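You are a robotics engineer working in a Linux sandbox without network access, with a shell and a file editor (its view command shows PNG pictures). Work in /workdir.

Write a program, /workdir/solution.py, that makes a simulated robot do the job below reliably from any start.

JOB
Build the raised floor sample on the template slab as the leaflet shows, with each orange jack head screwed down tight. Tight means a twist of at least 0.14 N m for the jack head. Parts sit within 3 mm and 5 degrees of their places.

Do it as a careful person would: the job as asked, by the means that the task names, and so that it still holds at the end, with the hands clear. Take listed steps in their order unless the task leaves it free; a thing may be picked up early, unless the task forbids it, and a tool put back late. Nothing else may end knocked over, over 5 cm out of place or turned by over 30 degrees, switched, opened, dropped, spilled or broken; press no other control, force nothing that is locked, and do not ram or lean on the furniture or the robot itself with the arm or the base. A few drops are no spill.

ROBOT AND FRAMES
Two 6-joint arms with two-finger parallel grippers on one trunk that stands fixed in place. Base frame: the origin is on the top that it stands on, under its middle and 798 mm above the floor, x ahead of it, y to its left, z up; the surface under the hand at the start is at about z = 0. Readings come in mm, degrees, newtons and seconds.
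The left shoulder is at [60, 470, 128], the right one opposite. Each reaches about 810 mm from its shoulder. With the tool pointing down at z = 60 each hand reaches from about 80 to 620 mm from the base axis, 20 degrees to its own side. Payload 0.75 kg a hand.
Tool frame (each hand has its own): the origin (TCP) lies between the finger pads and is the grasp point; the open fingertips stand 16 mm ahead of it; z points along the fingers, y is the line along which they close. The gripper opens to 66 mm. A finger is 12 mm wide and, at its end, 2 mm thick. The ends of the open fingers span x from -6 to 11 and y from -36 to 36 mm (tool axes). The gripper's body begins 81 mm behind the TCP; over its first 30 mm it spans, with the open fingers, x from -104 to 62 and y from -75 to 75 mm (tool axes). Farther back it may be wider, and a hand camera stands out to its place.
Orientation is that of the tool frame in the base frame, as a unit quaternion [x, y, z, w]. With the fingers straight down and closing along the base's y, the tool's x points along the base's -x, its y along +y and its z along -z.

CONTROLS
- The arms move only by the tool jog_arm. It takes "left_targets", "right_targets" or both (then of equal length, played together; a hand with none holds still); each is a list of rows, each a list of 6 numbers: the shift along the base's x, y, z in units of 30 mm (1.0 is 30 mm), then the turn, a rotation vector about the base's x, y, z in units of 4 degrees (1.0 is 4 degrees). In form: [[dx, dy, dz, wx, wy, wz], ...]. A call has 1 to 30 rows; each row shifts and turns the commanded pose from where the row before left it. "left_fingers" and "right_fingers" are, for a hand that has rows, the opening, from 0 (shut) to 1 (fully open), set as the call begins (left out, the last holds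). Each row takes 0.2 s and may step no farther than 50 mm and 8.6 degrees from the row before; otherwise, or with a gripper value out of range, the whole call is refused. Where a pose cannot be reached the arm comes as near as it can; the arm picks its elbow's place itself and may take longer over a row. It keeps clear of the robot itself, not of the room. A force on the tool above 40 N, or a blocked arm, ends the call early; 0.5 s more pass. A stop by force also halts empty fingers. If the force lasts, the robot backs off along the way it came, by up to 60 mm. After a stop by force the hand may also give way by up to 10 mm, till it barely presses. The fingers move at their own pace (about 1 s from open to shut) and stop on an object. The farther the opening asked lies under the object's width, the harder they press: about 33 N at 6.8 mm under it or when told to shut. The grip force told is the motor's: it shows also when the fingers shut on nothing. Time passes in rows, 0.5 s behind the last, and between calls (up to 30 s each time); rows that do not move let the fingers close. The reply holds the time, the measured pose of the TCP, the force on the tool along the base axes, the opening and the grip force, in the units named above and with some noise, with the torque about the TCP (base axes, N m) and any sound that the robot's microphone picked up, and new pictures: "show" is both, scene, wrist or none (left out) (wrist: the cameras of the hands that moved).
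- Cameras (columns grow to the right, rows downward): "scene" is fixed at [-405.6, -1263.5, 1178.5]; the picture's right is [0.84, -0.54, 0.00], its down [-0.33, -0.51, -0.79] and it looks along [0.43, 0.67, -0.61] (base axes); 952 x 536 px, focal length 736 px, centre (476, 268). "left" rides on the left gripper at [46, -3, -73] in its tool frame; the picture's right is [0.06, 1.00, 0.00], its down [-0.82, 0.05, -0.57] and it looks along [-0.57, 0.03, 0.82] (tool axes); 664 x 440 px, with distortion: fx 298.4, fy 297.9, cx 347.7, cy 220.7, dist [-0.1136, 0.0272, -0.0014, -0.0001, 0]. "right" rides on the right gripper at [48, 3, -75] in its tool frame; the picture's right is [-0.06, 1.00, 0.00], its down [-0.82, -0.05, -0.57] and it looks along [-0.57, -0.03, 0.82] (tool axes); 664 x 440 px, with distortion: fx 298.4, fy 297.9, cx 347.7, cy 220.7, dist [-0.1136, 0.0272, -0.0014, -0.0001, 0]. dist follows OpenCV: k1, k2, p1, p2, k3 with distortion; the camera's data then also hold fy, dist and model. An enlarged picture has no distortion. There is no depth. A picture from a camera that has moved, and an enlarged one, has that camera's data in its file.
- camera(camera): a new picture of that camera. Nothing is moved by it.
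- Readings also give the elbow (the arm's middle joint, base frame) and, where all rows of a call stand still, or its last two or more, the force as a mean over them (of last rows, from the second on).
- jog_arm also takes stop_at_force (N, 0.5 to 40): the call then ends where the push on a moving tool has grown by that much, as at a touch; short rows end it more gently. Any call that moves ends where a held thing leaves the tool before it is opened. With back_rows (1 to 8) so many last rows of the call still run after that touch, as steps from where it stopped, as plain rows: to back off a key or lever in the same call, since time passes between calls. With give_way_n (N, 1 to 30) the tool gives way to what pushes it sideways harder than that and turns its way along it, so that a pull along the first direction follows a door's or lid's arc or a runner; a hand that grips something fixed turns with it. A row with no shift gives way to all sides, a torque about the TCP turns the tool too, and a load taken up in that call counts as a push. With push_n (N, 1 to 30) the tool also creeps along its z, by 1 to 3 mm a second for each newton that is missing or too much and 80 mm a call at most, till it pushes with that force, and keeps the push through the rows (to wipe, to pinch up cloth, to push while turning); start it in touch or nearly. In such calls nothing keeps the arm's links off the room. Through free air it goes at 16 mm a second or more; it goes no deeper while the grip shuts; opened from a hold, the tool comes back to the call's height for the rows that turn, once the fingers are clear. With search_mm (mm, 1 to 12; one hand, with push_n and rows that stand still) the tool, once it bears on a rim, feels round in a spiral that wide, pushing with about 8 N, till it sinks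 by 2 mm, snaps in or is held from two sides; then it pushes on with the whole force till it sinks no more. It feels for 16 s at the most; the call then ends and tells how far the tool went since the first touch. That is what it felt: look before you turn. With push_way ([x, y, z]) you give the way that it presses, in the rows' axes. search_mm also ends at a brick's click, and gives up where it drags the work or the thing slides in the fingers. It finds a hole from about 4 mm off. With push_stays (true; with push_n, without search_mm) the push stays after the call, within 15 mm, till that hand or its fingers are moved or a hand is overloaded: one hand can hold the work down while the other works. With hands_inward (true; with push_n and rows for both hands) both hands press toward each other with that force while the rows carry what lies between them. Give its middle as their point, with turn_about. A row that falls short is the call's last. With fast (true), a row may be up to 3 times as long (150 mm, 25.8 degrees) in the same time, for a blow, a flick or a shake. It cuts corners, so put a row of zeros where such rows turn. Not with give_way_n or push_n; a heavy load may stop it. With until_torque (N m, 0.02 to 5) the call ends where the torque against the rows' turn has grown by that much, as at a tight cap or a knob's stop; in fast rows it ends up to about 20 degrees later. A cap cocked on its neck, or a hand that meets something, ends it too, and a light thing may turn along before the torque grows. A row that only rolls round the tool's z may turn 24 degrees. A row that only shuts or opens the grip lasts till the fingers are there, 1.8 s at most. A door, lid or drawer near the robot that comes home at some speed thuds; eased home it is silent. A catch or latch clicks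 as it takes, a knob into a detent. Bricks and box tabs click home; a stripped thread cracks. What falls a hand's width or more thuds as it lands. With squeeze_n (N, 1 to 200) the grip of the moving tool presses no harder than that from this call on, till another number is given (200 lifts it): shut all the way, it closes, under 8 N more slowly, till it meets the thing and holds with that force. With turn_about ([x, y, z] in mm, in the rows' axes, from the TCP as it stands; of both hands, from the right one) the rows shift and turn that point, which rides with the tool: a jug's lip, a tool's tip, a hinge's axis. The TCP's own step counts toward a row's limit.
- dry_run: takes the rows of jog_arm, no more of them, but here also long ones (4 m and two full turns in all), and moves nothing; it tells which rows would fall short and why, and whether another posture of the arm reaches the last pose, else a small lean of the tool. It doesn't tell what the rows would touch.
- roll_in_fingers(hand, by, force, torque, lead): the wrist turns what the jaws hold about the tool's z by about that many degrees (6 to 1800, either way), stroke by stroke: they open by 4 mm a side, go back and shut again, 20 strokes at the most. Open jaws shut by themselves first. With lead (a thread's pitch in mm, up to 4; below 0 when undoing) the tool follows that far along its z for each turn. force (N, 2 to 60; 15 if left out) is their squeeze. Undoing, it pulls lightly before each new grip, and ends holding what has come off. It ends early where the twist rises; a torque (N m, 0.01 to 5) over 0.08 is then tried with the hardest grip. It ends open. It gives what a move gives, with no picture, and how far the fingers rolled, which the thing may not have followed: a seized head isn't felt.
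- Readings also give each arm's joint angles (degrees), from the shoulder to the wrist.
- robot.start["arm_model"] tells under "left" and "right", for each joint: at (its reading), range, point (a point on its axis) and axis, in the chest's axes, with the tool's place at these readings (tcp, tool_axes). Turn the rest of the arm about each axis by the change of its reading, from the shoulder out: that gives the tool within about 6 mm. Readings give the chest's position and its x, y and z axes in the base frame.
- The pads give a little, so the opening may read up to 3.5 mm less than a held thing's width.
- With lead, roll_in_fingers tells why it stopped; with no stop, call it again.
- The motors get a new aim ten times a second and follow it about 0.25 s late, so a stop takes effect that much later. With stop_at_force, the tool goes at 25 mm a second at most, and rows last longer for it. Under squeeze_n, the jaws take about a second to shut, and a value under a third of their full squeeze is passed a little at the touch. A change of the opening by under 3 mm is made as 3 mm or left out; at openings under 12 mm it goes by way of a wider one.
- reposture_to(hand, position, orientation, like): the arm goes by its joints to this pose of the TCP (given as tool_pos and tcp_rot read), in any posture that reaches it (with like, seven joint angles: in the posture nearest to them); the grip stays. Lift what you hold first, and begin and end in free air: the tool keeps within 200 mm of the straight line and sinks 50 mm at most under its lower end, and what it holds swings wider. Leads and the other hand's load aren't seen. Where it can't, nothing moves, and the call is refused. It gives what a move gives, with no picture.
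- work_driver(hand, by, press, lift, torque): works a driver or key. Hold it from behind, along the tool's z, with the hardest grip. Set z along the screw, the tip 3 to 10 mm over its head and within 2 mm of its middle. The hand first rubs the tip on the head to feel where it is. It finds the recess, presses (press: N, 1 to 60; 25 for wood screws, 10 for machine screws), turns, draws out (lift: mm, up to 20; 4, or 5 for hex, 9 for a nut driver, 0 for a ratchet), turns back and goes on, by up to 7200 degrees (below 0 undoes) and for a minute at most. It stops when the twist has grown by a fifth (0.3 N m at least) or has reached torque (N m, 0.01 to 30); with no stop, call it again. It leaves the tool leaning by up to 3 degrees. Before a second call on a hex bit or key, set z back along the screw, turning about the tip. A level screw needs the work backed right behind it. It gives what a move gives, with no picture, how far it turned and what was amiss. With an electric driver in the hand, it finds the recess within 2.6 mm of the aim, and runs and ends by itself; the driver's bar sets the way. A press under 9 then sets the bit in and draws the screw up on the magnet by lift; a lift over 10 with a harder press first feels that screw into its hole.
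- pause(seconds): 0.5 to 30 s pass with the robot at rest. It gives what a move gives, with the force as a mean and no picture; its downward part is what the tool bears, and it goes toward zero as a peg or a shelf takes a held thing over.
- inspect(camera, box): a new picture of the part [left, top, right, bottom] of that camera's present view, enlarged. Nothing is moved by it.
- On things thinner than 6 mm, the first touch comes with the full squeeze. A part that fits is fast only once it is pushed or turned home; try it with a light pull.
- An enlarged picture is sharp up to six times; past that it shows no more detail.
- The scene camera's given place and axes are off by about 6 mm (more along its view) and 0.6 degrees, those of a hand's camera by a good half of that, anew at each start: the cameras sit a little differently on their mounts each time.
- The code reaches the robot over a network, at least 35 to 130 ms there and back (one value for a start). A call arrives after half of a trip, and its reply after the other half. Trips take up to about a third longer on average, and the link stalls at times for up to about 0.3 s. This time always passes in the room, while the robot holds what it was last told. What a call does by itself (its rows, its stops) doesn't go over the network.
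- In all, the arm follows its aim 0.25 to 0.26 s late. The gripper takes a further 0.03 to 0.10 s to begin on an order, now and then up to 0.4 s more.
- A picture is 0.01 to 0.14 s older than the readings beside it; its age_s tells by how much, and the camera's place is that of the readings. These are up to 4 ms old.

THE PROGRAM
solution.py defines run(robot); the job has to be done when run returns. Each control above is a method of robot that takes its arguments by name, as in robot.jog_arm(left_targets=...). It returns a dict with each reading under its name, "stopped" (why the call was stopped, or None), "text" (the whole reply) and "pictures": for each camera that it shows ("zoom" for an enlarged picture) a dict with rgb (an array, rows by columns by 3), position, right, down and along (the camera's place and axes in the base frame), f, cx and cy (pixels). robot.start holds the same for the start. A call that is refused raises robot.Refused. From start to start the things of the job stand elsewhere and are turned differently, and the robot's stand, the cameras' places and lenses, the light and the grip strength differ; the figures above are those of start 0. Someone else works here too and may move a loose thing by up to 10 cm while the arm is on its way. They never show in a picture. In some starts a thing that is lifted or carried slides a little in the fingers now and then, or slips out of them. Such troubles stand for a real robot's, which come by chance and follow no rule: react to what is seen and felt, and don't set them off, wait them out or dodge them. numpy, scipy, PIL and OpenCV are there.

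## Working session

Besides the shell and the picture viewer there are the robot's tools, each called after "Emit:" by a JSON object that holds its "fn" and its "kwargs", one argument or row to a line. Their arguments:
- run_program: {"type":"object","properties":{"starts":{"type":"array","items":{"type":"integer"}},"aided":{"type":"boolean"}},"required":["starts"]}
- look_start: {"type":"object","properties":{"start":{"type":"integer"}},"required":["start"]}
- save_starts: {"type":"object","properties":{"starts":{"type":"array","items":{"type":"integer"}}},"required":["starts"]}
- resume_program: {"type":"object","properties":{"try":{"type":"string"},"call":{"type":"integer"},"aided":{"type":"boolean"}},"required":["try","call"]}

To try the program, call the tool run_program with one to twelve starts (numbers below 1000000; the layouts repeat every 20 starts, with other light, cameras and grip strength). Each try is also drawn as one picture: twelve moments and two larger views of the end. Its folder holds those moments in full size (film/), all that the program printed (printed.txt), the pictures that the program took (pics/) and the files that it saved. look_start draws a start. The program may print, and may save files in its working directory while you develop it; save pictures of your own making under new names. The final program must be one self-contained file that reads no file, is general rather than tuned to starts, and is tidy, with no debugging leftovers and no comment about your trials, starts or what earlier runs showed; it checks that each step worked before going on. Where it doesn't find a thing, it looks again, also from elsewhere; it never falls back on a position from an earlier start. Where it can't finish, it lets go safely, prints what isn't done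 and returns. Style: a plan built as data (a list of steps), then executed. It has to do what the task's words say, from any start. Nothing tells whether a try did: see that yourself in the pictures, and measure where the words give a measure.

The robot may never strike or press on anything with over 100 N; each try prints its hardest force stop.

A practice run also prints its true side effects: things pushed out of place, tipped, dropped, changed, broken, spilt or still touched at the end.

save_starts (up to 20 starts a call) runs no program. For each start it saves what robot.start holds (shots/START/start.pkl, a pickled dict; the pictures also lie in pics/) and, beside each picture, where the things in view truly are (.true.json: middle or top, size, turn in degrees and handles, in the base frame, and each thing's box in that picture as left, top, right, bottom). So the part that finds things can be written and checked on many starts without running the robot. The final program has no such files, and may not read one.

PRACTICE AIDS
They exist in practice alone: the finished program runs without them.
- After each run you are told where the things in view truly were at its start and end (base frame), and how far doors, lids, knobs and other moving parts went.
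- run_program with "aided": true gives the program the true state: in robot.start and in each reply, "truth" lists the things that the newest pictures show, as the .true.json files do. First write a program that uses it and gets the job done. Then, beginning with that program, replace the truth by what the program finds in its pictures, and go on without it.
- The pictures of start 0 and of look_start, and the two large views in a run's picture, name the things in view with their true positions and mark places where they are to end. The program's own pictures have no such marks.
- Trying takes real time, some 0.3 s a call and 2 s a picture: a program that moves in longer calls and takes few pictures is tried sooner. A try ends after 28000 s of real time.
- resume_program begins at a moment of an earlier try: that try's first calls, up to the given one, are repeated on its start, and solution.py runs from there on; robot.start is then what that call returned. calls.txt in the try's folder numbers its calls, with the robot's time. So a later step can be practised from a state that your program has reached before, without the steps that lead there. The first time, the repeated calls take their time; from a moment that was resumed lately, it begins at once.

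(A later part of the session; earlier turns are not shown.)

View /workdir/v_a.png

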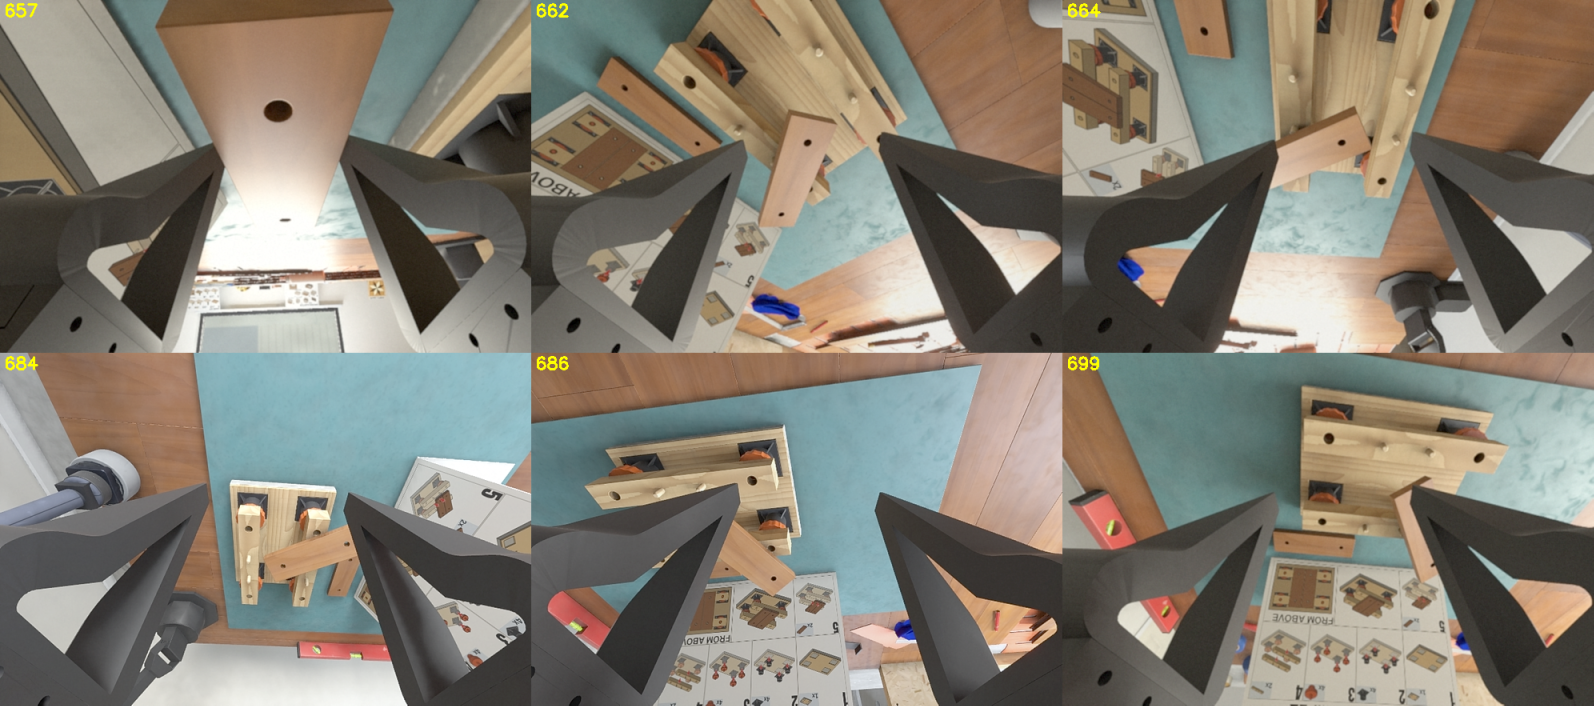

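```bash
cd /workdir && wc -l src/*.py lib.py && cat build.sh mk.sh && cat src/h_job.py
```

```text
    96 src/a_geom.py
   103 src/b_solid.py
   102 src/c_parts.py
   176 src/d_fit.py
   144 src/d_search.py
   303 src/e_arm.py
   113 src/f_site.py
   176 src/g_plan.py
   438 src/h_job.py
  1651 lib.py
  3302 total
#!/bin/bash
cd /workdir; cat src/*.py > lib.py
#!/bin/sh
# mk.sh [extra.py ...] -> solution.py (program + dev harness)
./build.sh; cat lib.py devtail.py "$@" > solution.py; python3 -c "import ast;ast.parse(open('solution.py').read())"


# ---------------------------------------------------------------- the job

# Poses of a hand as x, y (from the slab, y toward its own side), z, yaw (toward the other side) and lean.
OVERVIEWS = [(0, 300, 330, 90, 0), (-50, 200, 330, 60, 0), (70, 250, 300, 110, 10)]
GAUGING = [(-15, 130, 150, 90, 8), (-15, 130, 150, 15, 8), (-15, 130, 150, 150, 8), (-75, 170, 210, 50, 0),
           (-115, 130, 120, 40, 20), (55, 150, 130, 110, 10)]
SURVEYS = ([(115, 280, 290, 0, 0), (-45, 330, 320, 0, 0), (45, 560, 330, 90, 0), (45, 410, 330, 90, 0)],
           [(0, 250, 330, 90, 0), (-70, 80, 300, 10, 0), (-110, 250, 300, 0, -10), (130, 450, 300, 0, 10),
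            (120, 480, 300, 140, 0), (45, 660, 330, 90, 0)])
PARKING, AHEAD = (230, 430, 300, 20, 0), pose((350, 0, 0))

ATTEMPTS, TIME_LIMIT = 9, 3000


@dataclass
class Step:
    action: str
    kind: Kind = SLAB
    place: tuple = None

    def __str__(self):
        return f"{self.action} {self.kind.name}" + (f" at {self.place[:2]}" if self.place else "")


PLAN = ([Step("gauge")]
        + [Step("set", FOOT, (x, y, 0)) for y in (95, -95) for x in (60, -60)]
        + [Step(action, HEAD, (x, y, 0)) for y in (-95, 95) for x in (60, -60) for action in ("set", "screw")]
        + [Step("set", BATTEN, (x, 0, 90)) for x in (60, -60)]
        + [Step("set", BOARD, (0, y, 0)) for y in (28.5, -28.5)]
        + [Step("check", BOARD, (0, 28.5, 0))])


def open_places(site, kind):
    return [step.place for step in PLAN if step.action == "set" and step.kind is kind and not site.at(kind, step.place)]


def stance(arm, spot, origin=np.eye(4)):
    x, y, z, yaw, lean = spot
    return arm.within_reach(pointing((origin[0, 3] + x, origin[1, 3] + arm.side * y, z), -arm.side * yaw, lean))


def stepped_back(tool, kind):
    """The pose from which the camera sees the near end of a long part, too."""
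    return shifted(tool, unit(tool[:3, 0] * (1, 1, 0)) * 80 * kind.long)


@dataclass
class Hold:
    """A part in a hand, with its pose in the tool frame."""
    arm: Arm
    part: Part
    T: np.ndarray

    def follow(self):
        self.part.T = self.arm.tool @ self.T


class Builder:
    def __init__(self, robot):
        self.arms, self.mishaps = [Arm(robot, "right"), Arm(robot, "left")], (Mishap, robot.Refused)
        self.site, self.hold, self.goal = None, None, None
        self.busy, self.surveys = list(self.arms), list(SURVEYS)
        self.overviews = {arm: itertools.cycle(OVERVIEWS) for arm in self.arms}

    @property
    def time(self):
        return max(arm.reply["time_s"] for arm in self.arms)

    @property
    def busy_first(self):
        return sorted(self.arms, key=lambda arm: arm not in self.busy)

    # ---- getting about

    def travel(self, arm, goal, opening=None):
        """Take the hand and its load to the goal over all that is in the way, with the other hand parked."""
        for other in [other for other in self.busy if other is not arm]:
            self.park(other)
        self.busy, self.goal = [arm], goal
        self.fly(arm, goal, opening)

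    def park(self, arm):
        self.fly(arm, stance(arm, PARKING), FULL_OPENING)

    def fly(self, arm, goal, opening):
        start, top = arm.tool, 140.0
        load = self.hold if self.hold and self.hold.arm is arm else None
        if self.site:
            points = [HAND_BODY, finger_points(arm.opening)]
            if load:
                corners = load.part.kind.corners
                points.append(apply(load.T, lattice(*zip(corners.min(0), corners.max(0)))))
            relief, points = Relief(self.site.bodies(load and load.part), 15.0), np.vstack(points)
            relief.heights = np.maximum(relief.heights, CLUTTER_HEIGHT - 10)
            way = [start] + [arm.model.tool(reading) for reading in arm.readings(arm.reading, goal, 15)]
            top = max(T[2, 3] + HEADROOM - relief.clearance(apply(T, points)) for T in way)
        poses = []
        if norm(difference(goal, start) * (1, 1, 0, 2, 2, 2)) > 25:
            rise, fall = top + 10 - start[2, 3], top - goal[2, 3]
            poses += [raised(start, height) for height in (30, rise) if 0 < height <= rise]
            poses += [raised(goal, max(fall, 15))]
        arm.move(*map(arm.within_reach, poses + [goal]), pace=35 if load else 45, rest=1, opening=opening)

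    # ---- finding things

    def find_slab(self, arm, known):
        """Sight the slab from a hand whose errors aren't known yet; returns its pose, a known one by choice."""
        mat = [([box(*TABLE.T, (0, MAT_HEIGHT), TEAL, False)], np.eye(4))]
        for spot in itertools.islice(self.overviews[arm], len(OVERVIEWS)):
            self.travel(arm, stance(arm, spot, *known or [AHEAD]), FULL_OPENING)
            arm.balance(arm.look())
            view = arm.look()
            finds = search(view, SLAB, [], mat, np.array([(200.0, -320.0), (520.0, 320.0)]), 3, least=0.3)
            guesses = known + [levelled(SLAB.like(find.T, np.eye(4)), MAT_HEIGHT + SLAB_HEIGHT) for find in finds]
            fits = [(*arm.sight_slab(view, slab, mat, 6), slab) for slab in guesses]
            for sighting, found, slab in sorted(fits, key=lambda fitted: -fitted[1].support):
                if found.support > 0.55 and found.count > 40:
                    arm.sightings.append(sighting)
                    return known[0] if known else slab
        raise Mishap("the slab isn't found")

    def gauge(self, _step):
        """Calibrate both arms on the slab, which also fixes where the slab is."""
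        self.site, known = None, []
        for arm in self.arms:
            arm.forget()
            slab, closeups = self.find_slab(arm, known), []
            for spot in GAUGING:
                slab = self.adjust(arm, slab)
                self.travel(arm, stance(arm, spot, slab))
                closeups.append(arm.look(apply(arm.tool, FINGERTIP), 34))
                sighting, found = arm.sight_slab(arm.look(), slab, [(GROUND, slab)], 6 if len(arm.sightings) < 3 else 3)
                if found.support > 0.55:
                    arm.sightings.append(sighting)
            arm.sight_fingers(closeups)
            known = [self.adjust(arm, slab)]
            if len(arm.sightings) < 5:
                raise Mishap(f"the {arm.name} camera didn't see the slab well enough")
        self.site = Site(known[0])

    def adjust(self, arm, slab):
        """Calibrate an arm; the first arm's base says where the slab is."""
        arm.calibrate(slab)
        if arm is self.arms[0]:
            slab = levelled(inv(arm.model.base) @ slab, slab[2, 3])
            arm.calibrate(slab)
        return slab

    def survey(self, spots):
        """Look over the table with both hands and list the parts that are still missing."""
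        site, finds = self.site, []

        def missing(kind):
            return len(site.loose(kind)) < len(open_places(site, kind))

        for arm in self.busy_first:
            for spot in spots:
                self.travel(arm, stance(arm, spot, site.slab.T), FULL_OPENING)
                view = arm.look()
                finds += [(find, view.eye) for kind in filter(missing, LAYERS[1:])
                          for find in site.search(view, kind, view.eye + 60 * view.T[:3, 2], 380, 4)]
        for find, eye in sorted(finds, key=lambda pair: -site.credit(pair[0])):
            if missing(find.kind) and site.credit(find) > 0.55:
                site.parts.append(Part(find.kind, find.T, find.middle - eye))

    def spot(self, arm, part, half, least):
        """Look for a part around where it was; tells whether it is seen."""
        view = arm.look()
        finds = [find for find in self.site.search(view, part.kind, part.middle, half, 3, part)
                 if find.score > least and find.support > 0.45 or find.support > 0.65]
        if finds:
            best = max(finds, key=lambda find: find.score + find.support - norm(find.middle - part.middle) / 1000)
            part.T, part.sight = part.kind.like(best.T, part.T), best.middle - view.eye
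        return bool(finds)

    def refind(self, arm, part):
        """Look for a part from higher up and from two sides; one that isn't seen is struck off the list."""
        for yaw in (heading_of(part.middle - arm.shoulder), -arm.side * 100):
            position = np.r_[part.middle[:2], 270] - about_z(yaw) @ (60, 0, 0)
            self.travel(arm, arm.within_reach(pointing(position, yaw)), FULL_OPENING)
            if self.spot(arm, part, 230, 0.58):
                return
        self.site.parts.remove(part)
        self.site.phantoms.append(part.middle)
        raise Mishap(f"a {part.kind.name} isn't where it was")

    # ---- setting parts

    def choose(self, kind, place):
        """The way to bring a part to the place, or else to lay one so that it can be brought."""
        site = self.site
        places = [place] + [other for other in open_places(site, kind) if other != place]
        while len(site.loose(kind)) < len(places) and self.surveys:
            self.survey(self.surveys.pop(0))
        if len(site.loose(kind)) >= len(places):
            self.surveys = list(SURVEYS)
        if not site.loose(kind):
            raise Mishap(f"no {kind.name} is found")
        way = allot(site, self.arms, kind, places)
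        if way.part.toppled:
            way = righting(site, self.arms, way.part)
        elif way.cost == np.inf:
            way = shifting(site, self.arms, way.part)
        if way.cost == np.inf:
            self.refind(min(self.arms, key=lambda arm: norm(arm.shoulder - way.part.middle)), way.part)
            raise Mishap(f"no hand can take the {kind.name}")
        return way

    def fetch(self, kind, place):
        """Take a part for the place, looking at it from close by first."""
        for _ in range(9):
            way = self.choose(kind, place)
            arm, part = way.arm, way.part
            before = way.pick @ inv(way.grip)
            self.travel(arm, raised(way.pick, HOVER), Judge(self.site, kind, part).room(way.pick)[0])
            if not self.spot(arm, part, 130, 0.5):
                self.site.failures.append(way.pick)
                self.refind(arm, part)
                continue
            now = kind.like(part.T, before)
            if norm(difference(now, before)) < 12:
                self.take(arm, part, now @ way.grip)
                if way.put is not None:
                    return way
                self.set_down()
        raise Mishap(f"the {kind.name} doesn't stay in one place")

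    def seize(self, arm, kind, tool):
        arm.descend(tool)
        arm.grip(0)
        if abs(arm.opening - kind.width) > 4:
            raise Mishap(f"the fingers missed the {kind.name}")

    def take(self, arm, part, tool):
        self.seize(arm, part.kind, tool)
        T = inv(arm.tool) @ part.T
        T[1, 3] -= apply(T, (0, 0, part.kind.hold))[1]
        self.hold = Hold(arm, part, T)
        arm.rise(36)
        if part.kind.long:
            self.examine(arm.look())

    def examine(self, view):
        """See how the part lies in the fingers, where it may have slid or swung; tells whether it is seen."""
        hold, kind = self.hold, self.hold.part.kind
        hold.follow()
        tool, others = hold.arm.tool, self.site.bodies(hold.part)
        T, support = refit(view, kind, hold.part.T, others, 2, 3, 3, 5)
        if support < 0.62:
            guesses = [tool @ pose((0, 0, slide), about_y(swing)) @ hold.T for slide in (0, 8) for swing in (-9, 0, 9)]
            T, support = likeliest([(T, support + 0.08)] + [refit(view, kind, G, others, 4, 6, 3, 10) for G in guesses])
        if support > 0.5:
            hold.T, hold.part.T = inv(tool) @ T, T
        return support > 0.5

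    def insert(self, way, place):
        """Bring the held part into its seat, measuring part and seat in one picture before each try."""
        arm, hold, kind = way.arm, self.hold, way.part.kind
        turned = way.put @ inv(way.grip)
        hold.T = kind.like(hold.T, inv(way.grip))
        for over_middle, probe in ((False, 0), (True, 0), (False, 1.2), (False, -1.2)):
            aside = (self.site.slab.T[:3, 3] - turned[:3, 3]) * (1, 1, 0) * (over_middle or kind.long)
            self.travel(arm, stepped_back(shifted(turned, aside + UP * (kind.depth + 28)) @ inv(hold.T), kind))
            view = arm.look()
            if not self.examine(view):
                raise Mishap(f"the {kind.name} has shifted in the fingers")
            correction = self.site.locate(view, hold.part)
            tool = inv(correction) @ kind.like(self.site.seat(kind, place), turned) @ inv(hold.T) @ pose((probe, 0, 0))
            left = arm.lower(tool, kind.depth, kind.push, max(kind.sockets[-1][0], 30))
            if left < kind.drop and (left < 3 or not self.examine(arm.look()) or tilt_of(hold.part.T) < 2.5):
                return
            arm.rise(kind.depth + 36)
        raise Mishap(f"the {kind.name} doesn't go into its seat")

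    def release(self):
        arm, part = self.hold.arm, self.hold.part
        self.hold.follow()
        self.hold = None
        arm.move(raised(arm.command, 4))
        arm.grip(part.kind.width + part.kind.slack)
        arm.rise(HOVER)

    def measure(self, arm, part, *guesses):
        """Find a part on the slab from where the hand is, starting from these poses; tells whether it is seen."""
        before, view = self.site.slab.T, arm.look()
        view.T = self.site.locate(view, part) @ view.T
        slide, others = self.site.slab.T @ inv(before), self.site.bodies(part)
        T, support = likeliest(refit(view, part.kind, slide @ T, others, 3, 2, 2, 6) for T in guesses)
        if support > 0.45:
            part.T = part.kind.like(T, part.T)
        return support > 0.45

    def press(self, part):
        """Push a part that sticks on its pegs down with the shut fingers, toward its higher end."""
        kind = part.kind
        along = kind.sockets[-1][0] * np.clip(np.degrees(part.T[2, 0]) / 2, -0.7, 0.7)
        top = apply(part.T, (along, 0, kind.solids[0].corners[:, 2].max()))
        arm, tool = reaching(self.site, self.busy_first, part, top + UP * FINGERTIP[2], 35)
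        tool = pose(top, tool[:3, :3]) @ pose(-FINGERTIP)
        self.travel(arm, raised(tool, 30), 0)
        arm.grip(0)
        arm.lower(raised(tool, -kind.depth), kind.depth, 12)
        arm.rise(45)

    def settle(self, part, place):
        """See whether a part sits in its place, pressing a long one home if it sticks."""
        kind, arm, part.place = part.kind, part.way.arm, None
        for tries in range(4):
            if kind.long or tries:
                self.travel(arm, stepped_back(raised(part.way.put, HOVER + 10 * tries), kind), FULL_OPENING)
            seat = kind.like(self.site.seat(kind, place), part.T)
            if not self.measure(arm, part, seat, part.T):
                continue
            miss = difference(part.T, kind.like(self.site.seat(kind, place), part.T))
            if norm(miss[:2]) > 3.5 or abs(miss[5]) > 3.5:
                return False
            if miss[2] < 2 and tilt_of(part.T) < (1.5 if kind.long else 4):
                part.place = place
                return True
            if not kind.long or tries == 3:
                return False
            self.press(part)
        return False

    def set(self, step):
        """Bring a part to its place and see that it sits there."""
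        way = self.fetch(step.kind, step.place)
        way.part.way = way
        self.insert(way, step.place)
        self.release()
        if not self.calm(self.settle, way.part, step.place):
            raise Mishap(f"the {step.kind.name} doesn't sit in its place")

    def check(self, step):
        """See that a part still sits in its place, and set it again if it doesn't."""
        part = self.site.at(step.kind, step.place)
        if not (part and self.calm(self.settle, part, step.place)):
            self.set(step)

    def screw(self, step):
        """Screw a jack head down stroke by stroke till it is tight, and see that it has gone the whole way."""
        part = self.site.at(HEAD, step.place)
        arm, tool, sweep = winding(self.site, self.busy_first, part)
        _, lookout = reaching(self.site, [arm], part, tool[:3, 3], 10)

        def home():
            return raised(self.site.seat(HEAD, step.place), -THREAD_LENGTH)

        def thread_left():
            self.travel(arm, raised(lookout, HOVER - 8), FULL_OPENING)
            if not self.measure(arm, part, *(raised(home(), share * THREAD_LENGTH) for share in (0, 0.5, 1))):
                raise Mishap("the jack head isn't seen in its place")
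            return part.T[2, 3] - home()[2, 3]

        left, tight = thread_left(), False
        for _ in range(2 + 1300 // sweep):
            grasp = pose(apply(home(), (0, 0, HEAD.hold + max(left, 0) - 2)), tool[:3, :3])
            arm.move(arm.within_reach(raised(grasp, 42)))
            self.seize(arm, HEAD, grasp)
            turned, tight = arm.stroke(sweep)
            arm.grip(FULL_OPENING)
            arm.rise(HOVER)
            left -= turned / 360 * THREAD_PITCH
            if tight or left < -2.5:
                break
        if thread_left() > 2.5 or not tight:
            raise Mishap("the jack head isn't down tight")

    # ---- mishaps

    def recover(self):
        """Free the hand that was at work, and find what it had again."""
        arm, hold = self.busy[0], self.hold
        if hold and abs(arm.opening - hold.part.kind.width) < 5:
            return self.set_down()
        self.hold = None
        if hold:
            hold.follow()
            self.site.let_fall(hold.part)
        if arm.shut:
            arm.grip(arm.opening + 2 * GAP)
        arm.rise(HOVER)
        if hold:
            self.refind(arm, hold.part)

    def set_down(self):
        """Put the held part on the mat."""
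        arm, part = self.hold.arm, self.hold.part
        self.hold.follow()
        cost, tool = setting_down(self.site, arm, part, self.hold.T)
        if cost == np.inf:
            tool = raised(arm.tool, -Relief(self.site.bodies(part)).clearance(apply(part.T, part.kind.corners)))
        self.travel(arm, raised(tool, 28))
        arm.lower(raised(tool, -6), 6, 3.5)
        self.release()

    def attempt(self, step):
        """Do a step, with a few more tries after mishaps; tells whether it is done."""
        if self.site:
            self.site.failures.clear()
        for tries in range(ATTEMPTS):
            try:
                if tries:
                    self.recover()
                getattr(self, step.action)(step)
                return True
            except self.mishaps as mishap:
                self.heed(mishap)
            if self.time > TIME_LIMIT:
                break
        self.calm(self.recover)
        return False

    def calm(self, action, *arguments):
        """Do an action, and again if it meets a mishap."""
        for _ in range(3):
            try:
                return action(*arguments)
            except self.mishaps as mishap:
                self.heed(mishap)

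    def heed(self, mishap):
        print(mishap)
        self.surveys = list(SURVEYS)
        if self.site:
            self.site.failures.append(self.goal)


def run(robot):
    builder = Builder(robot)
    for index, step in enumerate(PLAN):
        if not builder.attempt(step):
            print("Not done: " + "; ".join(map(str, PLAN[index:])))
            break
    for arm in builder.busy_first:
        builder.calm(builder.park, arm)
```

```bash
cd /workdir && cat src/g_plan.py && cat src/f_site.py
```

```text
# ---------------------------------------------------------------- choosing how to hold things

HOVER, HEADROOM, GAP, NARROW_GAP = 55.0, 25.0, 7.5, 3.8
CLUTTER_HEIGHT, CLEAR_WIDTH, SHOULDER_RADIUS = 58.0, 470.0, 115.0


def lattice(x, y, z):
    return np.array(list(itertools.product(*(np.linspace(a, b, 1 + int(np.ceil((b - a) / 14))) for a, b in (x, y, z)))))


# Points on the gripper's body, its camera and the wrist, in the tool frame.
HAND_BODY = np.vstack([lattice((-104, 62), (-75, 75), (z, z)) for z in (-81, -111)]
                      + [lattice((x, x), (-24, 24), (z, z)) for x, z in ((63, -61), (76, -80))]
                      + [lattice((-45, 45), (-45, 45), (-200, -200))])


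def finger_points(opening):
    wedges = [wedge.corners.reshape(2, 4, 3) for wedge in finger_wedges(opening, 80, taper=0.5)]
    return np.vstack([tip + s * (root - tip) for tip, root in wedges for s in np.linspace(0, 1, 15) ** 1.5])


def grips(kind):
    """The poses of the tool on an upright part, each with what its offset from the middle costs."""
    return [(pose((along, 0, kind.hold + up), about_y(-lean) @ DOWN) @ pose(-np.array(kind.pad)),
             (along / 15) ** 2 + up / 2)
            for along, up in kind.offsets for lean in np.linspace(-kind.lean, kind.lean, 13)
            if lean >= 0 or not along]


def blindness(T, sight):
    """What it costs that the hand's camera doesn't look along this line."""
    return (1 + unit(T[:2, 0]) @ unit(np.array(sight[:2]))) * min(norm(sight[:2]) / 60, 1.5)


class Judge:
    """Tells what a pose of a hand costs in lean, reach, nearness to things and failures; inf if it can't be taken."""

    def __init__(self, site, kind, *without):
        self.relief, self.bare = (Relief(site.bodies(*without), margin) for margin in (3.0, 0.0))
        self.slab, self.failures = site.slab.T, np.reshape(site.failures, (-1, 4, 4))
        self.openings = [min(kind.width + 2 * gap, FULL_OPENING) for gap in (GAP, NARROW_GAP)]
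        self.fingers = [finger_points(opening) for opening in self.openings]

    def room(self, T):
        """The opening that suits a pose, narrow between near things, and what the nearness costs the fingers."""
        clearance = self.relief.clearance(apply(T, self.fingers[0]))
        if clearance > -4:
            return self.openings[0], max(3 - clearance, 0)
        return self.openings[1], 12 if self.bare.clearance(apply(T, self.fingers[1])) > -4 else np.inf

    def __call__(self, arm, T, rise):
        lean = 180 - tilt_of(T)
        if lean > 52 or abs(T[2, 1]) > 0.25:
            return np.inf
        leeway = arm.leeway(T)
        leeway = min(leeway, arm.leeway(raised(T, rise))) if leeway > 0 else leeway
        if leeway <= 0:
            return np.inf
        points = apply(T, HAND_BODY)
        beside = np.abs(apply(inv(self.slab), points)[:, 1]) > CLEAR_WIDTH
        body = (points[:, 2] - np.maximum(self.relief.under(points), beside * CLUTTER_HEIGHT)).min()
        shoulder = np.linalg.norm((points - arm.shoulder)[:, :2], axis=1).min() - SHOULDER_RADIUS
        if body < 3 or shoulder < -25:
            return np.inf
        failures = (np.linalg.norm((self.failures - T)[:, :2] / (0.4, 0.4, 0.3, 30), axis=(1, 2)) < 1).sum()
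        return ((lean / 15) ** 2 + 40 * T[2, 1] ** 2 + 0.3 * max(15 - leeway, 0) + self.room(T)[1]
                + 0.3 * max(18 - body, 0) + 0.6 * max(-shoulder, 0) + 6 * failures + abs(arm.model.joints(T)[5]) / 300)

    def outlook(self, T):
        """What it costs that the camera looks away from the slab."""
        return blindness(T, self.slab[:3, 3] - T[:3, 3])


@dataclass
class Way:
    """How a part gets to its seat: which arm takes it, by which grip, and the tool's pose at both ends."""
    cost: float
    part: Part = None
    arm: "Arm" = None
    grip: np.ndarray = None
    pick: np.ndarray = None
    put: np.ndarray = None


def cheapest(options):
    return min(options, key=lambda option: option[0])


def picks(site, arms, part):
    """For each arm and grip, the cost and the pose of the best way to take the part, once it is upright."""
    judge = Judge(site, part.kind, part)
    T = flat(*part.middle[:2], MAT_HEIGHT + 30) if part.toppled else part.T
    tools = [[T @ turn @ grip for turn in part.kind.turns] for grip, _ in grips(part.kind)]
    return [cheapest((judge(arm, tool, HOVER - 15) + 0.4 * blindness(tool, part.sight), tool) for tool in ways)
            for arm in arms for ways in tools]


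def puts(site, arms, kind, seat, *without):
    """For each arm and grip, the cost and the pose of the best way to hold a part in the seat."""
    judge = Judge(site, kind, *without, *[part for part in site.built() if part.kind is kind is BOARD])
    return [cheapest((judge(arm, tool, kind.depth + 15) + judge.outlook(tool) + cost, tool)
                     for tool in (seat @ turn @ grip for turn in kind.turns))
            for arm in arms for grip, cost in grips(kind)]


def best_way(part, arms, takings, puttings):
    choices = [(arm, grip) for arm in arms for grip, _ in grips(part.kind)]
    return min((Way(taking[0] + putting[0], part, arm, grip, taking[1], putting[1])
                for (arm, grip), taking, putting in zip(choices, takings, puttings)), key=lambda way: way.cost)


def allot(site, arms, kind, places):
    """Share the loose parts out among the places that are still open; returns the way to the first place."""
    parts = site.strays(kind) or site.loose(kind)
    takings = [picks(site, arms, part) for part in parts]
    puttings = [puts(site, arms, kind, site.seat(kind, place), *parts) for place in places[:len(parts)]]
    ways = [[best_way(part, arms, taking, putting) for part, taking in zip(parts, takings)] for putting in puttings]
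    costs = [[min(way.cost, 200 if row is ways[0] else 100) for way in row] for row in ways]
    return ways[0][linear_sum_assignment(costs)[1][0]]


def righting(site, arms, part):
    """The way to take a toppled part so that the hand can stand it up."""
    judge, grasp, axis = Judge(site, part.kind, part), apply(part.T, (0, 0, part.kind.hold)), part.T[:3, 2]
    tools = [pointing(grasp, heading_of(axis) + turn, lean) for turn in (0, 180) for lean in range(-45, 46, 5)]
    return min((Way(judge(arm, tool, HOVER - 15) + ((180 - tilt_of(inv(part.T) @ tool)) / 15) ** 2,
                    part, arm, inv(part.T) @ tool, tool) for arm in arms for tool in tools), key=lambda way: way.cost)


def shifting(site, arms, part):
    """The way to take an upright part only to put it down elsewhere."""
    takings = picks(site, arms, part)
    return best_way(part, arms, takings, [(0, None)] * len(takings))


def setting_down(site, arm, part, held):
    """The tool's pose for putting a held part on a free piece of the mat toward the slab, as upright as it can be."""
    kind, grip = part.kind, inv(held)
    judge, relief = Judge(site, kind, part), Relief(site.bodies(part), 22.0)
    outline = lattice(*zip(kind.corners.min(0) * (1, 1, 0), kind.corners.max(0) * (1, 1, 0)))
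    spots = [site.ground[1] @ flat(x, y, -SLAB_HEIGHT, yaw) for x in range(-90, 201, 30)
             for y in range(-380, 381, 30) for yaw in range(0, 360, 45)]
    spots = [T for T in spots if np.abs(relief.under(apply(T, outline)) - MAT_HEIGHT).max() < 1]
    spots.sort(key=lambda T: norm(T[:3, 3] - (2 * part.middle + site.slab.middle) / 3))
    lean, hinge = 180 - tilt_of(grip), unit(np.cross(UP, grip[:3, 2]))
    options = [(np.inf, None)]
    for left in {max(lean - most, 0) for most in (30, 38, 45, 50)}:
        lying, cost = kind.resting(hinge * left), (left / 20) ** 2 + 20 * (left > kind.steady)
        options += [(judge(arm, tool, 30) + cost + norm(difference(tool, arm.tool)) / 150, tool)
                    for tool in (T @ lying @ grip for T in spots[:400])]
    return cheapest(options)


def reaching(site, arms, part, point, most_lean):
    """The arm, the first one by choice, and the pose that bring a tool to a point on a part as upright as can be."""
    judge = Judge(site, part.kind, part, *site.built())
    cost, arm, tool = cheapest(
        (judge(arm, tool, 0) + 4 * (lean / most_lean) ** 2 + 0.3 * judge.outlook(tool) + arms.index(arm), arm, tool)
        for arm in arms for lean in np.linspace(0, most_lean, 5) for yaw in range(0, 360, 30)
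        for tool in [pointing(point, yaw, lean)])
    if cost == np.inf:
        raise Mishap(f"no hand reaches the {part.kind.name}")
    return arm, tool


def winding(site, arms, part):
    """The arm, its first pose and the angle of the strokes for a jack head; at far reach they are short and lean."""
    judge, point = Judge(site, part.kind, part, *site.built()), apply(part.T, (0, 0, part.kind.hold))
    for (lean, sweep), arm in itertools.product(((0, 300), (3, 120), (6, 120), (10, 100)), arms):
        heading = heading_of(point - arm.shoulder)
        tools = [pointing(point, heading + turn, lean) for turn in np.linspace(sweep / 2, -sweep / 2, 7)]
        if all(judge(arm, tool, 20) < np.inf and arm.leeway(tool) > 6 for tool in tools):
            return arm, tools[0], sweep
    raise Mishap(f"no hand can turn the {part.kind.name}")


# ---------------------------------------------------------------- what is known of the table


@dataclass(eq=False)
class Part:
    kind: Kind
    T: np.ndarray
    sight: tuple = (0, 0, 0)    # the line along which it was last seen
    place: tuple = None         # where on the slab it sits, once it does
    way: "Way" = None           # how it got there

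    @property
    def body(self):
        return self.kind.solids, self.T

    @property
    def middle(self):
        return apply(self.T, self.kind.middle)

    @property
    def toppled(self):
        return tilt_of(self.T) > 25


def levelled(T, z):
    return flat(T[0, 3], T[1, 3], z, yaw_of(T))


class Site:
    """The slab, what is built on it and the parts that still lie about."""

    def __init__(self, slab):
        self.slab, self.parts = Part(SLAB, slab, place=(0, 0, 0)), []
        self.ground, self.leaflet = (GROUND, slab), (LEAFLET, slab)
        self.failures = []      # poses of a hand at which the present step has failed
        self.phantoms = []      # points at which a part was sought in vain

    def loose(self, kind):
        return [part for part in self.parts if part.kind is kind and part.place is None]

    def strays(self, kind):
        """The loose parts that lie on the slab."""
        return [part for part in self.loose(kind) if (abs(apply(inv(self.slab.T), part.middle)[:2]) < (110, 145)).all()]

    def built(self):
        return [self.slab] + [part for part in self.parts if part.place is not None]

    def at(self, kind, place):
        return next((part for part in self.parts if part.kind is kind and part.place == place), None)

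    def bodies(self, *without):
        return [self.ground, self.leaflet] + [part.body for part in [self.slab] + self.parts if part not in without]

    def seat(self, kind, place):
        """The pose for a part at a place: as drawn, but drawn toward where the pegs below it were seen."""
        below = LAYERS[:LAYERS.index(kind)]
        height = sum(layer.pegs[0][2] for layer in below) - (THREAD_LENGTH if HEAD in below else 0)
        T = self.slab.T @ flat(place[0], place[1], height, place[2])
        pegs = np.vstack([apply(part.T, part.kind.pegs) for part in self.built() if part.kind is below[-1]])
        sockets = apply(T, kind.sockets)
        pegs = pegs[np.linalg.norm(pegs[None] - sockets[:, None], axis=2).argmin(1)]
        shift = np.clip(pegs - sockets, -2, 2) * (0.6, 0.6, 0.3)
        span, skew = sockets[-1] - sockets[0], shift[-1] - shift[0]
        spin = np.degrees(np.cross(span, skew)[2] / max(span @ span, 1))
        return nudged(T, np.r_[shift.mean(0), 0, 0, spin])

    def let_fall(self, part):
        """Guess where a part has come to lie that has left the fingers: straight below."""
        T = shifted(part.kind.resting(yaw=yaw_of(part.T)), part.middle * (1, 1, 0))
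        part.T = raised(T, Relief(self.bodies(part)).under(apply(T, part.kind.core)).max())

    def locate(self, view, part):
        """Follow the slab, which may have slid; returns the correction that the view's pose needs near the part."""
        built = self.built()
        marks = [other for other in built if other is not part]

        def fitted(start, spread, reach):
            bodies = [(mark.kind.solids, start @ mark.T) for mark in marks]
            found = fit([view], bodies, self.bodies(*marks), spread, part.middle, reach, 5)
            return found.M @ start, found.support * min(found.count / 25, 1)

        wide = [12, 12, 2, 0.3, 0.3, 4], 22
        M, support = fitted(np.eye(4), [2, 2, 1, 0.3, 0.3, 0.4], 5)
        if support < 0.58:
            M, support = likeliest([(M, support + 0.03), fitted(np.eye(4), *wide)])
        if support < 0.42:
            starts = (flat(x, y, 0) for x, y in itertools.product(range(-90, 91, 30), repeat=2))
            M, support = likeliest(fitted(start, *wide) for start in starts)
            if support < 0.62:
                raise Mishap("the slab isn't seen where it was")
        slide = levelled(M @ self.slab.T, self.slab.T[2, 3]) @ inv(self.slab.T)
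        for other in built:
            other.T = slide @ other.T
        return slide @ inv(M)

    def search(self, view, kind, centre, half, most, sought=None):
        """Find parts of a kind around the centre, passing over the known ones save the one that is sought."""
        area = np.clip([centre[:2] - half, centre[:2] + half], *TABLE)
        others = [part for part in [self.slab] + self.parts if part is not sought]
        known = [part for part in others if part.place is None or part.kind.material == kind.material]
        ground = [self.ground] + [part.body for part in others if part not in known]
        masked, twins = [self.leaflet] + [part.body for part in known], [part for part in others if part.kind is kind]
        return [find for find in search(view, kind, masked, ground, area, most, sought and sought.T)
                if all(norm(np.cross(twin.middle - view.eye, unit(find.middle - view.eye))) > 0.6 * kind.width
                       for twin in twins)]

    def credit(self, find):
        """How far a find is to be believed."""
        heights = Relief([part.body for part in self.parts]).under(apply(find.T, find.kind.core))
        taken = (heights > find.middle[2] - 4).mean() > 0.25
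        return find.score - taken - 0.08 * sum(norm(point - find.middle) < 30 for point in self.phantoms)
```

```bash
cd /workdir && cat src/a_geom.py src/b_solid.py src/c_parts.py
```

```text
"""Builds the raised floor sample: feet into the slab, heads into the feet, battens, floorboards.

The hand cameras do the measuring. Solid models of the parts are fitted to the edges in their
pictures; the slab serves as the gauge against which each arm's readings are corrected.
Lengths are in mm, angles in degrees, poses are 4 x 4 matrices in the base frame.
"""
import itertools
from dataclasses import dataclass

import cv2
import numpy as np
from numpy.linalg import inv
from scipy import ndimage
from scipy.optimize import least_squares, linear_sum_assignment
from scipy.spatial import ConvexHull
from scipy.spatial.transform import Rotation


class Mishap(Exception):
    """A step did not go as it should; it may be tried again."""


# ---------------------------------------------------------------- poses

UP = np.array([0.0, 0.0, 1.0])


def rot(vector):
    """Rotation matrix of a rotation vector in degrees."""
    return cv2.Rodrigues(np.radians(np.array(vector, float)))[0]


def rotvec(matrix):
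    return np.degrees(Rotation.from_matrix(matrix[:3, :3]).as_rotvec())


def pose(position=(0, 0, 0), rotation=np.eye(3)):
    result = np.eye(4)
    result[:3, :3], result[:3, 3] = rotation, position
    return result


def flat(x, y, z, yaw=0.0):
    return pose((x, y, z), rot((0, 0, yaw)))


def apply(T, points):
    return np.asarray(points, float) @ T[:3, :3].T + T[:3, 3]


def shifted(T, offset):
    return pose(T[:3, 3] + offset, T[:3, :3])


def raised(T, height):
    return shifted(T, UP * height)


def motion(step, pivot):
    """The shift step[:3] together with the turn step[3:] about the pivot."""
    R = rot(step[3:])
    return pose(pivot + step[:3] - R @ pivot, R)


def nudged(T, step):
    return motion(step, T[:3, 3]) @ T


def difference(A, B):
    """The shift and the turn that lead from pose B to pose A."""
    return np.r_[A[:3, 3] - B[:3, 3], rotvec(A[:3, :3] @ B[:3, :3].T)]


def norm(vector):
    return float(np.linalg.norm(vector))


def unit(vectors):
    return vectors / np.maximum(np.linalg.norm(vectors, axis=-1, keepdims=True), 1e-9)


def heading_of(vector):
    return float(np.degrees(np.arctan2(vector[1], vector[0])))


def yaw_of(T):
    return heading_of(T[:, 0])


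def tilt_of(T):
    return float(np.degrees(np.arccos(np.clip(T[2, 2], -1, 1))))


def wrap(angle, period=360.0):
    return (angle + period / 2) % period - period / 2


# ---------------------------------------------------------------- solid models

PINE, CONCRETE, TEAL, BENCH, ORANGE, WALNUT, BLACK, HOLE, FINGER, UNKNOWN = range(10)
COLOURS = np.array([(205, 168, 112), (150, 142, 135), (75, 115, 110), (140, 80, 45), (215, 85, 40),
                    (145, 88, 52), (42, 41, 43), (28, 20, 12), (36, 33, 32), (100, 100, 100)], float)


class Block:
    """A convex solid, given by its corners."""

    def __init__(self, corners, material, edges=True):
        self.corners = corners = np.asarray(corners, float)
        hull = ConvexHull(corners)
        planes = np.unique(hull.equations.round(5) + 0.0, axis=0)
        self.normals, self.offsets, self.material = planes[:, :3], planes[:, 3], material
        self.centre = (corners.min(0) + corners.max(0)) / 2
        self.radius = np.linalg.norm(corners - self.centre, axis=1).max()
        on = np.abs(corners @ self.normals.T + self.offsets) < 0.01
        self.lines = [(corners[i], corners[j]) for i, j in itertools.combinations(hull.vertices, 2)
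                      if edges and (on[i] & on[j]).sum() >= 2]

    def hit(self, eye, rays):
        """Distance along each ray to the surface (inf for a miss), and the normal there."""
        slope = rays @ self.normals.T
        t = -(self.normals @ eye + self.offsets) / np.where(np.abs(slope) < 1e-9, 1e-9, slope)
        enter = np.where(slope <= -1e-9, t, -np.inf)
        near, far = enter.max(1), np.where(slope > -1e-9, t, np.inf).min(1)
        return np.where((near < far) & (near > 0), near, np.inf), self.normals[enter.argmax(1)]

    def outline(self, eye, pitch):
        return [line_samples(a, b, eye, pitch) for a, b in self.lines]


class Round:
    """An upright cylinder."""

    def __init__(self, x, y, r, z0, z1, material, edges=True):
        self.axis, self.r, self.z, self.material, self.edges = np.array([x, y], float), r, (z0, z1), material, edges
        self.centre, self.radius = np.array([x, y, (z0 + z1) / 2]), np.hypot(r, (z1 - z0) / 2)
        self.corners = np.array([(x + r * np.cos(a), y + r * np.sin(a), z) for a in np.arange(16) * np.pi / 8
                                 for z in self.z])

    def hit(self, eye, rays):
        o, d = eye[:2] - self.axis, rays[:, :2]
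        a, b = np.maximum((d * d).sum(1), 1e-12), d @ o
        square = b * b - a * (o @ o - self.r ** 2)
        root = np.sqrt(np.maximum(square, 0))
        ends = (np.array(self.z) - eye[2]) / np.where(np.abs(rays[:, 2:]) < 1e-9, 1e-9, rays[:, 2:])
        side, cap = (-b - root) / a, ends.min(1)
        near, far = np.maximum(side, cap), np.minimum((-b + root) / a, ends.max(1))
        radial = np.c_[(o + side[:, None] * d) / self.r, np.zeros(len(d))]
        normal = np.where((side > cap)[:, None], radial, -np.sign(rays[:, 2:]) * UP)
        return np.where((square > 0) & (near < far) & (near > 0), near, np.inf), normal

    def outline(self, eye, pitch):
        if not self.edges:
            return []
        count = int(np.clip(2 * np.pi * self.r / (pitch * norm(eye - self.centre)), 16, 160))
        angle = np.arange(count) * 2 * np.pi / count
        ring, along = np.c_[np.cos(angle), np.sin(angle)], np.c_[-np.sin(angle), np.cos(angle), np.zeros(count)]
        tall = self.z[1] - self.z[0] > 1
        curves = [(np.c_[self.axis + self.r * ring, np.full(count, z)], along) for z in self.z[0 if tall else 1:]]
        o = eye[:2] - self.axis
        if tall and norm(o) > self.r:
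            for side in (-1, 1):
                a = np.arctan2(o[1], o[0]) + side * np.arccos(self.r / norm(o))
                foot = self.axis + self.r * np.array([np.cos(a), np.sin(a)])
                curves.append(line_samples(np.r_[foot, self.z[0]], np.r_[foot, self.z[1]], eye, pitch))
        return curves


def box(x, y, z, material, edges=True):
    return Block(list(itertools.product(x, y, z)), material, edges)


def line_samples(a, b, eye, pitch):
    """Points on a line, evenly spread as seen from the eye, and its direction at each."""
    da, db = norm(a - eye), norm(b - eye)
    count = int(np.clip(norm((a - eye) / da - (b - eye) / db) / pitch + 0.5, 0, 300))
    s = (np.arange(count) + 0.5) / max(count, 1)
    s = s * da / (s * da + (1 - s) * db)
    return a + s[:, None] * (b - a), np.tile(unit(b - a), (count, 1))


def cast(scene, eye, rays):
    """What each unit ray meets first in a list of (solids, pose): distance, material, normal, list index."""
    depth, material = np.full(len(rays), np.inf), np.full(len(rays), UNKNOWN)
    normal, owner = np.zeros((len(rays), 3)), np.full(len(rays), -1)
    for index, (solids, T) in enumerate(scene):
        local_eye, local_rays = apply(inv(T), eye), rays @ T[:3, :3]
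        for solid in solids:
            to = solid.centre - local_eye
            clear = to @ to - solid.radius ** 2
            some = np.flatnonzero(local_rays @ to > np.sqrt(clear)) if clear > 0 else np.arange(len(rays))
            if len(some):
                t, n = solid.hit(local_eye, local_rays[some])
                nearer = t < depth[some]
                some = some[nearer]
                depth[some], material[some], owner[some] = t[nearer], solid.material, index
                normal[some] = n[nearer] @ T[:3, :3].T
    return depth, material, normal, owner


# Each model stands on z = 0 with its long side along x; the slab's origin is the middle of its top.
POCKETS = [(x, y) for x in (-60.0, 60.0) for y in (-95.0, 95.0)]
POCKET_DEPTH, POCKET_HALF, SLAB_HEIGHT, MAT_HEIGHT = 6.0, 30.65, 26.0, 9.0
FINGERTIP = np.array([4.1, 0.0, 15.7])


def slab_solids(length=138.9, width=103.85):
    xs = np.array([-width, -60 - POCKET_HALF, -60 + POCKET_HALF, 60 - POCKET_HALF, 60 + POCKET_HALF, width])
    ys = np.array([-length, -95 - POCKET_HALF, -95 + POCKET_HALF, 95 - POCKET_HALF, 95 + POCKET_HALF, length])
    z = (-POCKET_DEPTH, 0)
    return ([box((-105, 105), (-140, 140), (-SLAB_HEIGHT, -POCKET_DEPTH), CONCRETE)]
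            + [box(x, (-length, length), z, PINE) for x in xs.reshape(3, 2)]
            + [box(x, y, z, PINE) for x in xs[1:5].reshape(2, 2) for y in ys.reshape(3, 2)])


def hole(x, r, z):
    return Round(x, 0, r, z - 0.05, z + 0.02, HOLE)


def finger_wedges(opening, length, margin=0.0, taper=0.265):
    """The ends of both fingers in the tool frame, grown by the margin."""
    return [Block([(x, side * (opening / 2 + y), FINGERTIP[2] + margin - back) for back in (0, length)
                   for x in (FINGERTIP[0] - 4.9 - 0.17 * back - margin, FINGERTIP[0] + 4.9 + 0.255 * back + margin)
                   for y in (-margin, 1.85 + taper * back + margin)], FINGER) for side in (-1, 1)]


def finger_cover(opening, margin=2.0):
    """Solids that cover all that the hand's camera sees of the fingers."""
    return finger_wedges(opening, 84, margin) + [
        Block([(x + margin, side * (opening / 2 + y), z) for y in (-margin, 30)
               for x, z in ((18, -30), (27, -42), (35, -54), (31, -68), (0, -68))], FINGER) for side in (-1, 1)]


@dataclass(eq=False)
class Kind:
    """A kind of thing: how it looks, how it may lie, how it is held and how it joins the others."""
    name: str
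    solids: list
    material: int
    symmetry: float             # a turn about its own z that leaves it as it was
    face: float                 # the height of its broadest outline
    tumbles: tuple = ()         # turns that bring it from upright into its other resting poses
    width: float = 0.0          # between the fingers
    hold: float = 0.0           # the height at which it is taken ...
    pad: tuple = (0, 0, 0)      # ... by this point of the fingers
    offsets: tuple = ((0, 0),)  # how far from its middle, and how much higher, it may be taken
    lean: float = 45.0          # how far the hand may lean over it
    steady: float = 10.0        # the tilt from which it falls back on its base
    depth: float = 0.0          # how far it slides into its seat
    push: float = 3.5           # the force at which it counts as down
    drop: float = 2.0           # how much of that may be left when the fingers open
    slack: float = 15.0         # how much wider they open then
    sockets: tuple = ((0, 0, 0),)   # its points that come to lie on pegs of the layer below
    pegs: tuple = ()

    def __post_init__(self):
        self.corners = np.vstack([solid.corners for solid in self.solids])
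        self.middle = (self.corners.min(0) + self.corners.max(0)) / 2
        self.core = np.vstack([self.middle + 0.35 * (self.corners - self.middle), self.middle])
        self.radius = np.linalg.norm(self.corners - self.middle, axis=1).max()
        self.turns = [flat(0, 0, 0, yaw) for yaw in np.arange(0, 360, self.symmetry)]
        self.round, self.long = self.symmetry < 90, self.symmetry > 90

    def resting(self, tumble=(0, 0, 0), yaw=0.0):
        """Its pose when it lies on z = 0 with its middle over the origin."""
        R = rot((0, 0, yaw)) @ rot(tumble)
        return pose(np.r_[-(R @ self.middle)[:2], -(self.corners @ R[2]).min()], R)

    def like(self, T, other):
        """Of the poses that look the same as T, the one turned most like the other."""
        R = T[:3, :3].T @ other[:3, :3]
        angle = np.degrees(np.arctan2(R[1, 0] - R[0, 1], R[0, 0] + R[1, 1]))
        return T @ flat(0, 0, 0, angle if self.round else angle - wrap(angle, self.symmetry))


SLAB = Kind("slab", slab_solids(), PINE, symmetry=180, face=SLAB_HEIGHT,
            pegs=tuple((x, y, -POCKET_DEPTH) for x, y in POCKETS))
FOOT = Kind("jack foot", [box((-30, 30), (-30, 30), (0, 4), BLACK), Round(0, 0, 21, 4, 39.8, BLACK),
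                          hole(0, 15.2, 39.8)],
            BLACK, symmetry=90, face=10, tumbles=((0, 104, 0),),
            width=41, hold=26, steady=35, depth=POCKET_DEPTH, pegs=((0, 0, 33),))
HEAD = Kind("jack head", [Round(0, 0, r, z0, z1, ORANGE) for r, z0, z1 in
                          ((13.3, 1, 20.5), (26.1, 20.5, 33), (25.1, 33, 34), (6, 34, 48), (4, 51.9, 52))],
            ORANGE, symmetry=30, face=28, tumbles=((0, 57, 0), (0, 90, 0), (0, 138, 0)),
            width=51.5, hold=27, depth=7, drop=2.5, pegs=((0, 0, 34),))
BATTEN = Kind("batten", [box((-125, 125), (-18, 18), (0, 29.6), PINE), hole(-95, 6.75, 29.6), hole(95, 6.75, 29.6),
                         Round(-28.5, 0, 4, 29.6, 42.6, PINE, False), Round(28.5, 0, 4, 29.6, 42.6, PINE, False)],
              PINE, symmetry=180, face=22, tumbles=((90, 0, 0),),
              width=35.5, hold=17, pad=(2, 0, 4), offsets=((0, 0), (-15, 0), (0, 14)), lean=30,
              depth=18, push=7, drop=3, sockets=((-95, 0, 0), (95, 0, 0)), pegs=((-28.5, 0, 30), (28.5, 0, 30)))
BOARD = Kind("floorboard", [box((-88, 88), (-27.5, 27.5), (0, 14.6), WALNUT),
                            hole(-60, 4.4, 14.6), hole(60, 4.4, 14.6)],
             WALNUT, symmetry=180, face=12,
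             width=54, hold=11, pad=(4, 0, 12), offsets=((0, 0), (-15, 0), (-30, 0)), lean=38,
             depth=14, push=5, drop=10, slack=7, sockets=((-60, 0, 0), (60, 0, 0)))
LAYERS = [SLAB, FOOT, HEAD, BATTEN, BOARD]
THREAD_PITCH, THREAD_LENGTH = 4.0, 12.4

# What the slab lies on and the leaflet that stands behind it, in the slab's frame.
GROUND = [box((-150, 450), (-430, 430), (-35, -26), TEAL), box((-400, 900), (-700, 900), (-60, -35), BENCH, False)]
LEAFLET = [box((243 + 0.4 * z, 440), (-210, 210), (-26, z - 6), UNKNOWN, False) for z in range(0, 260, 20)]
```

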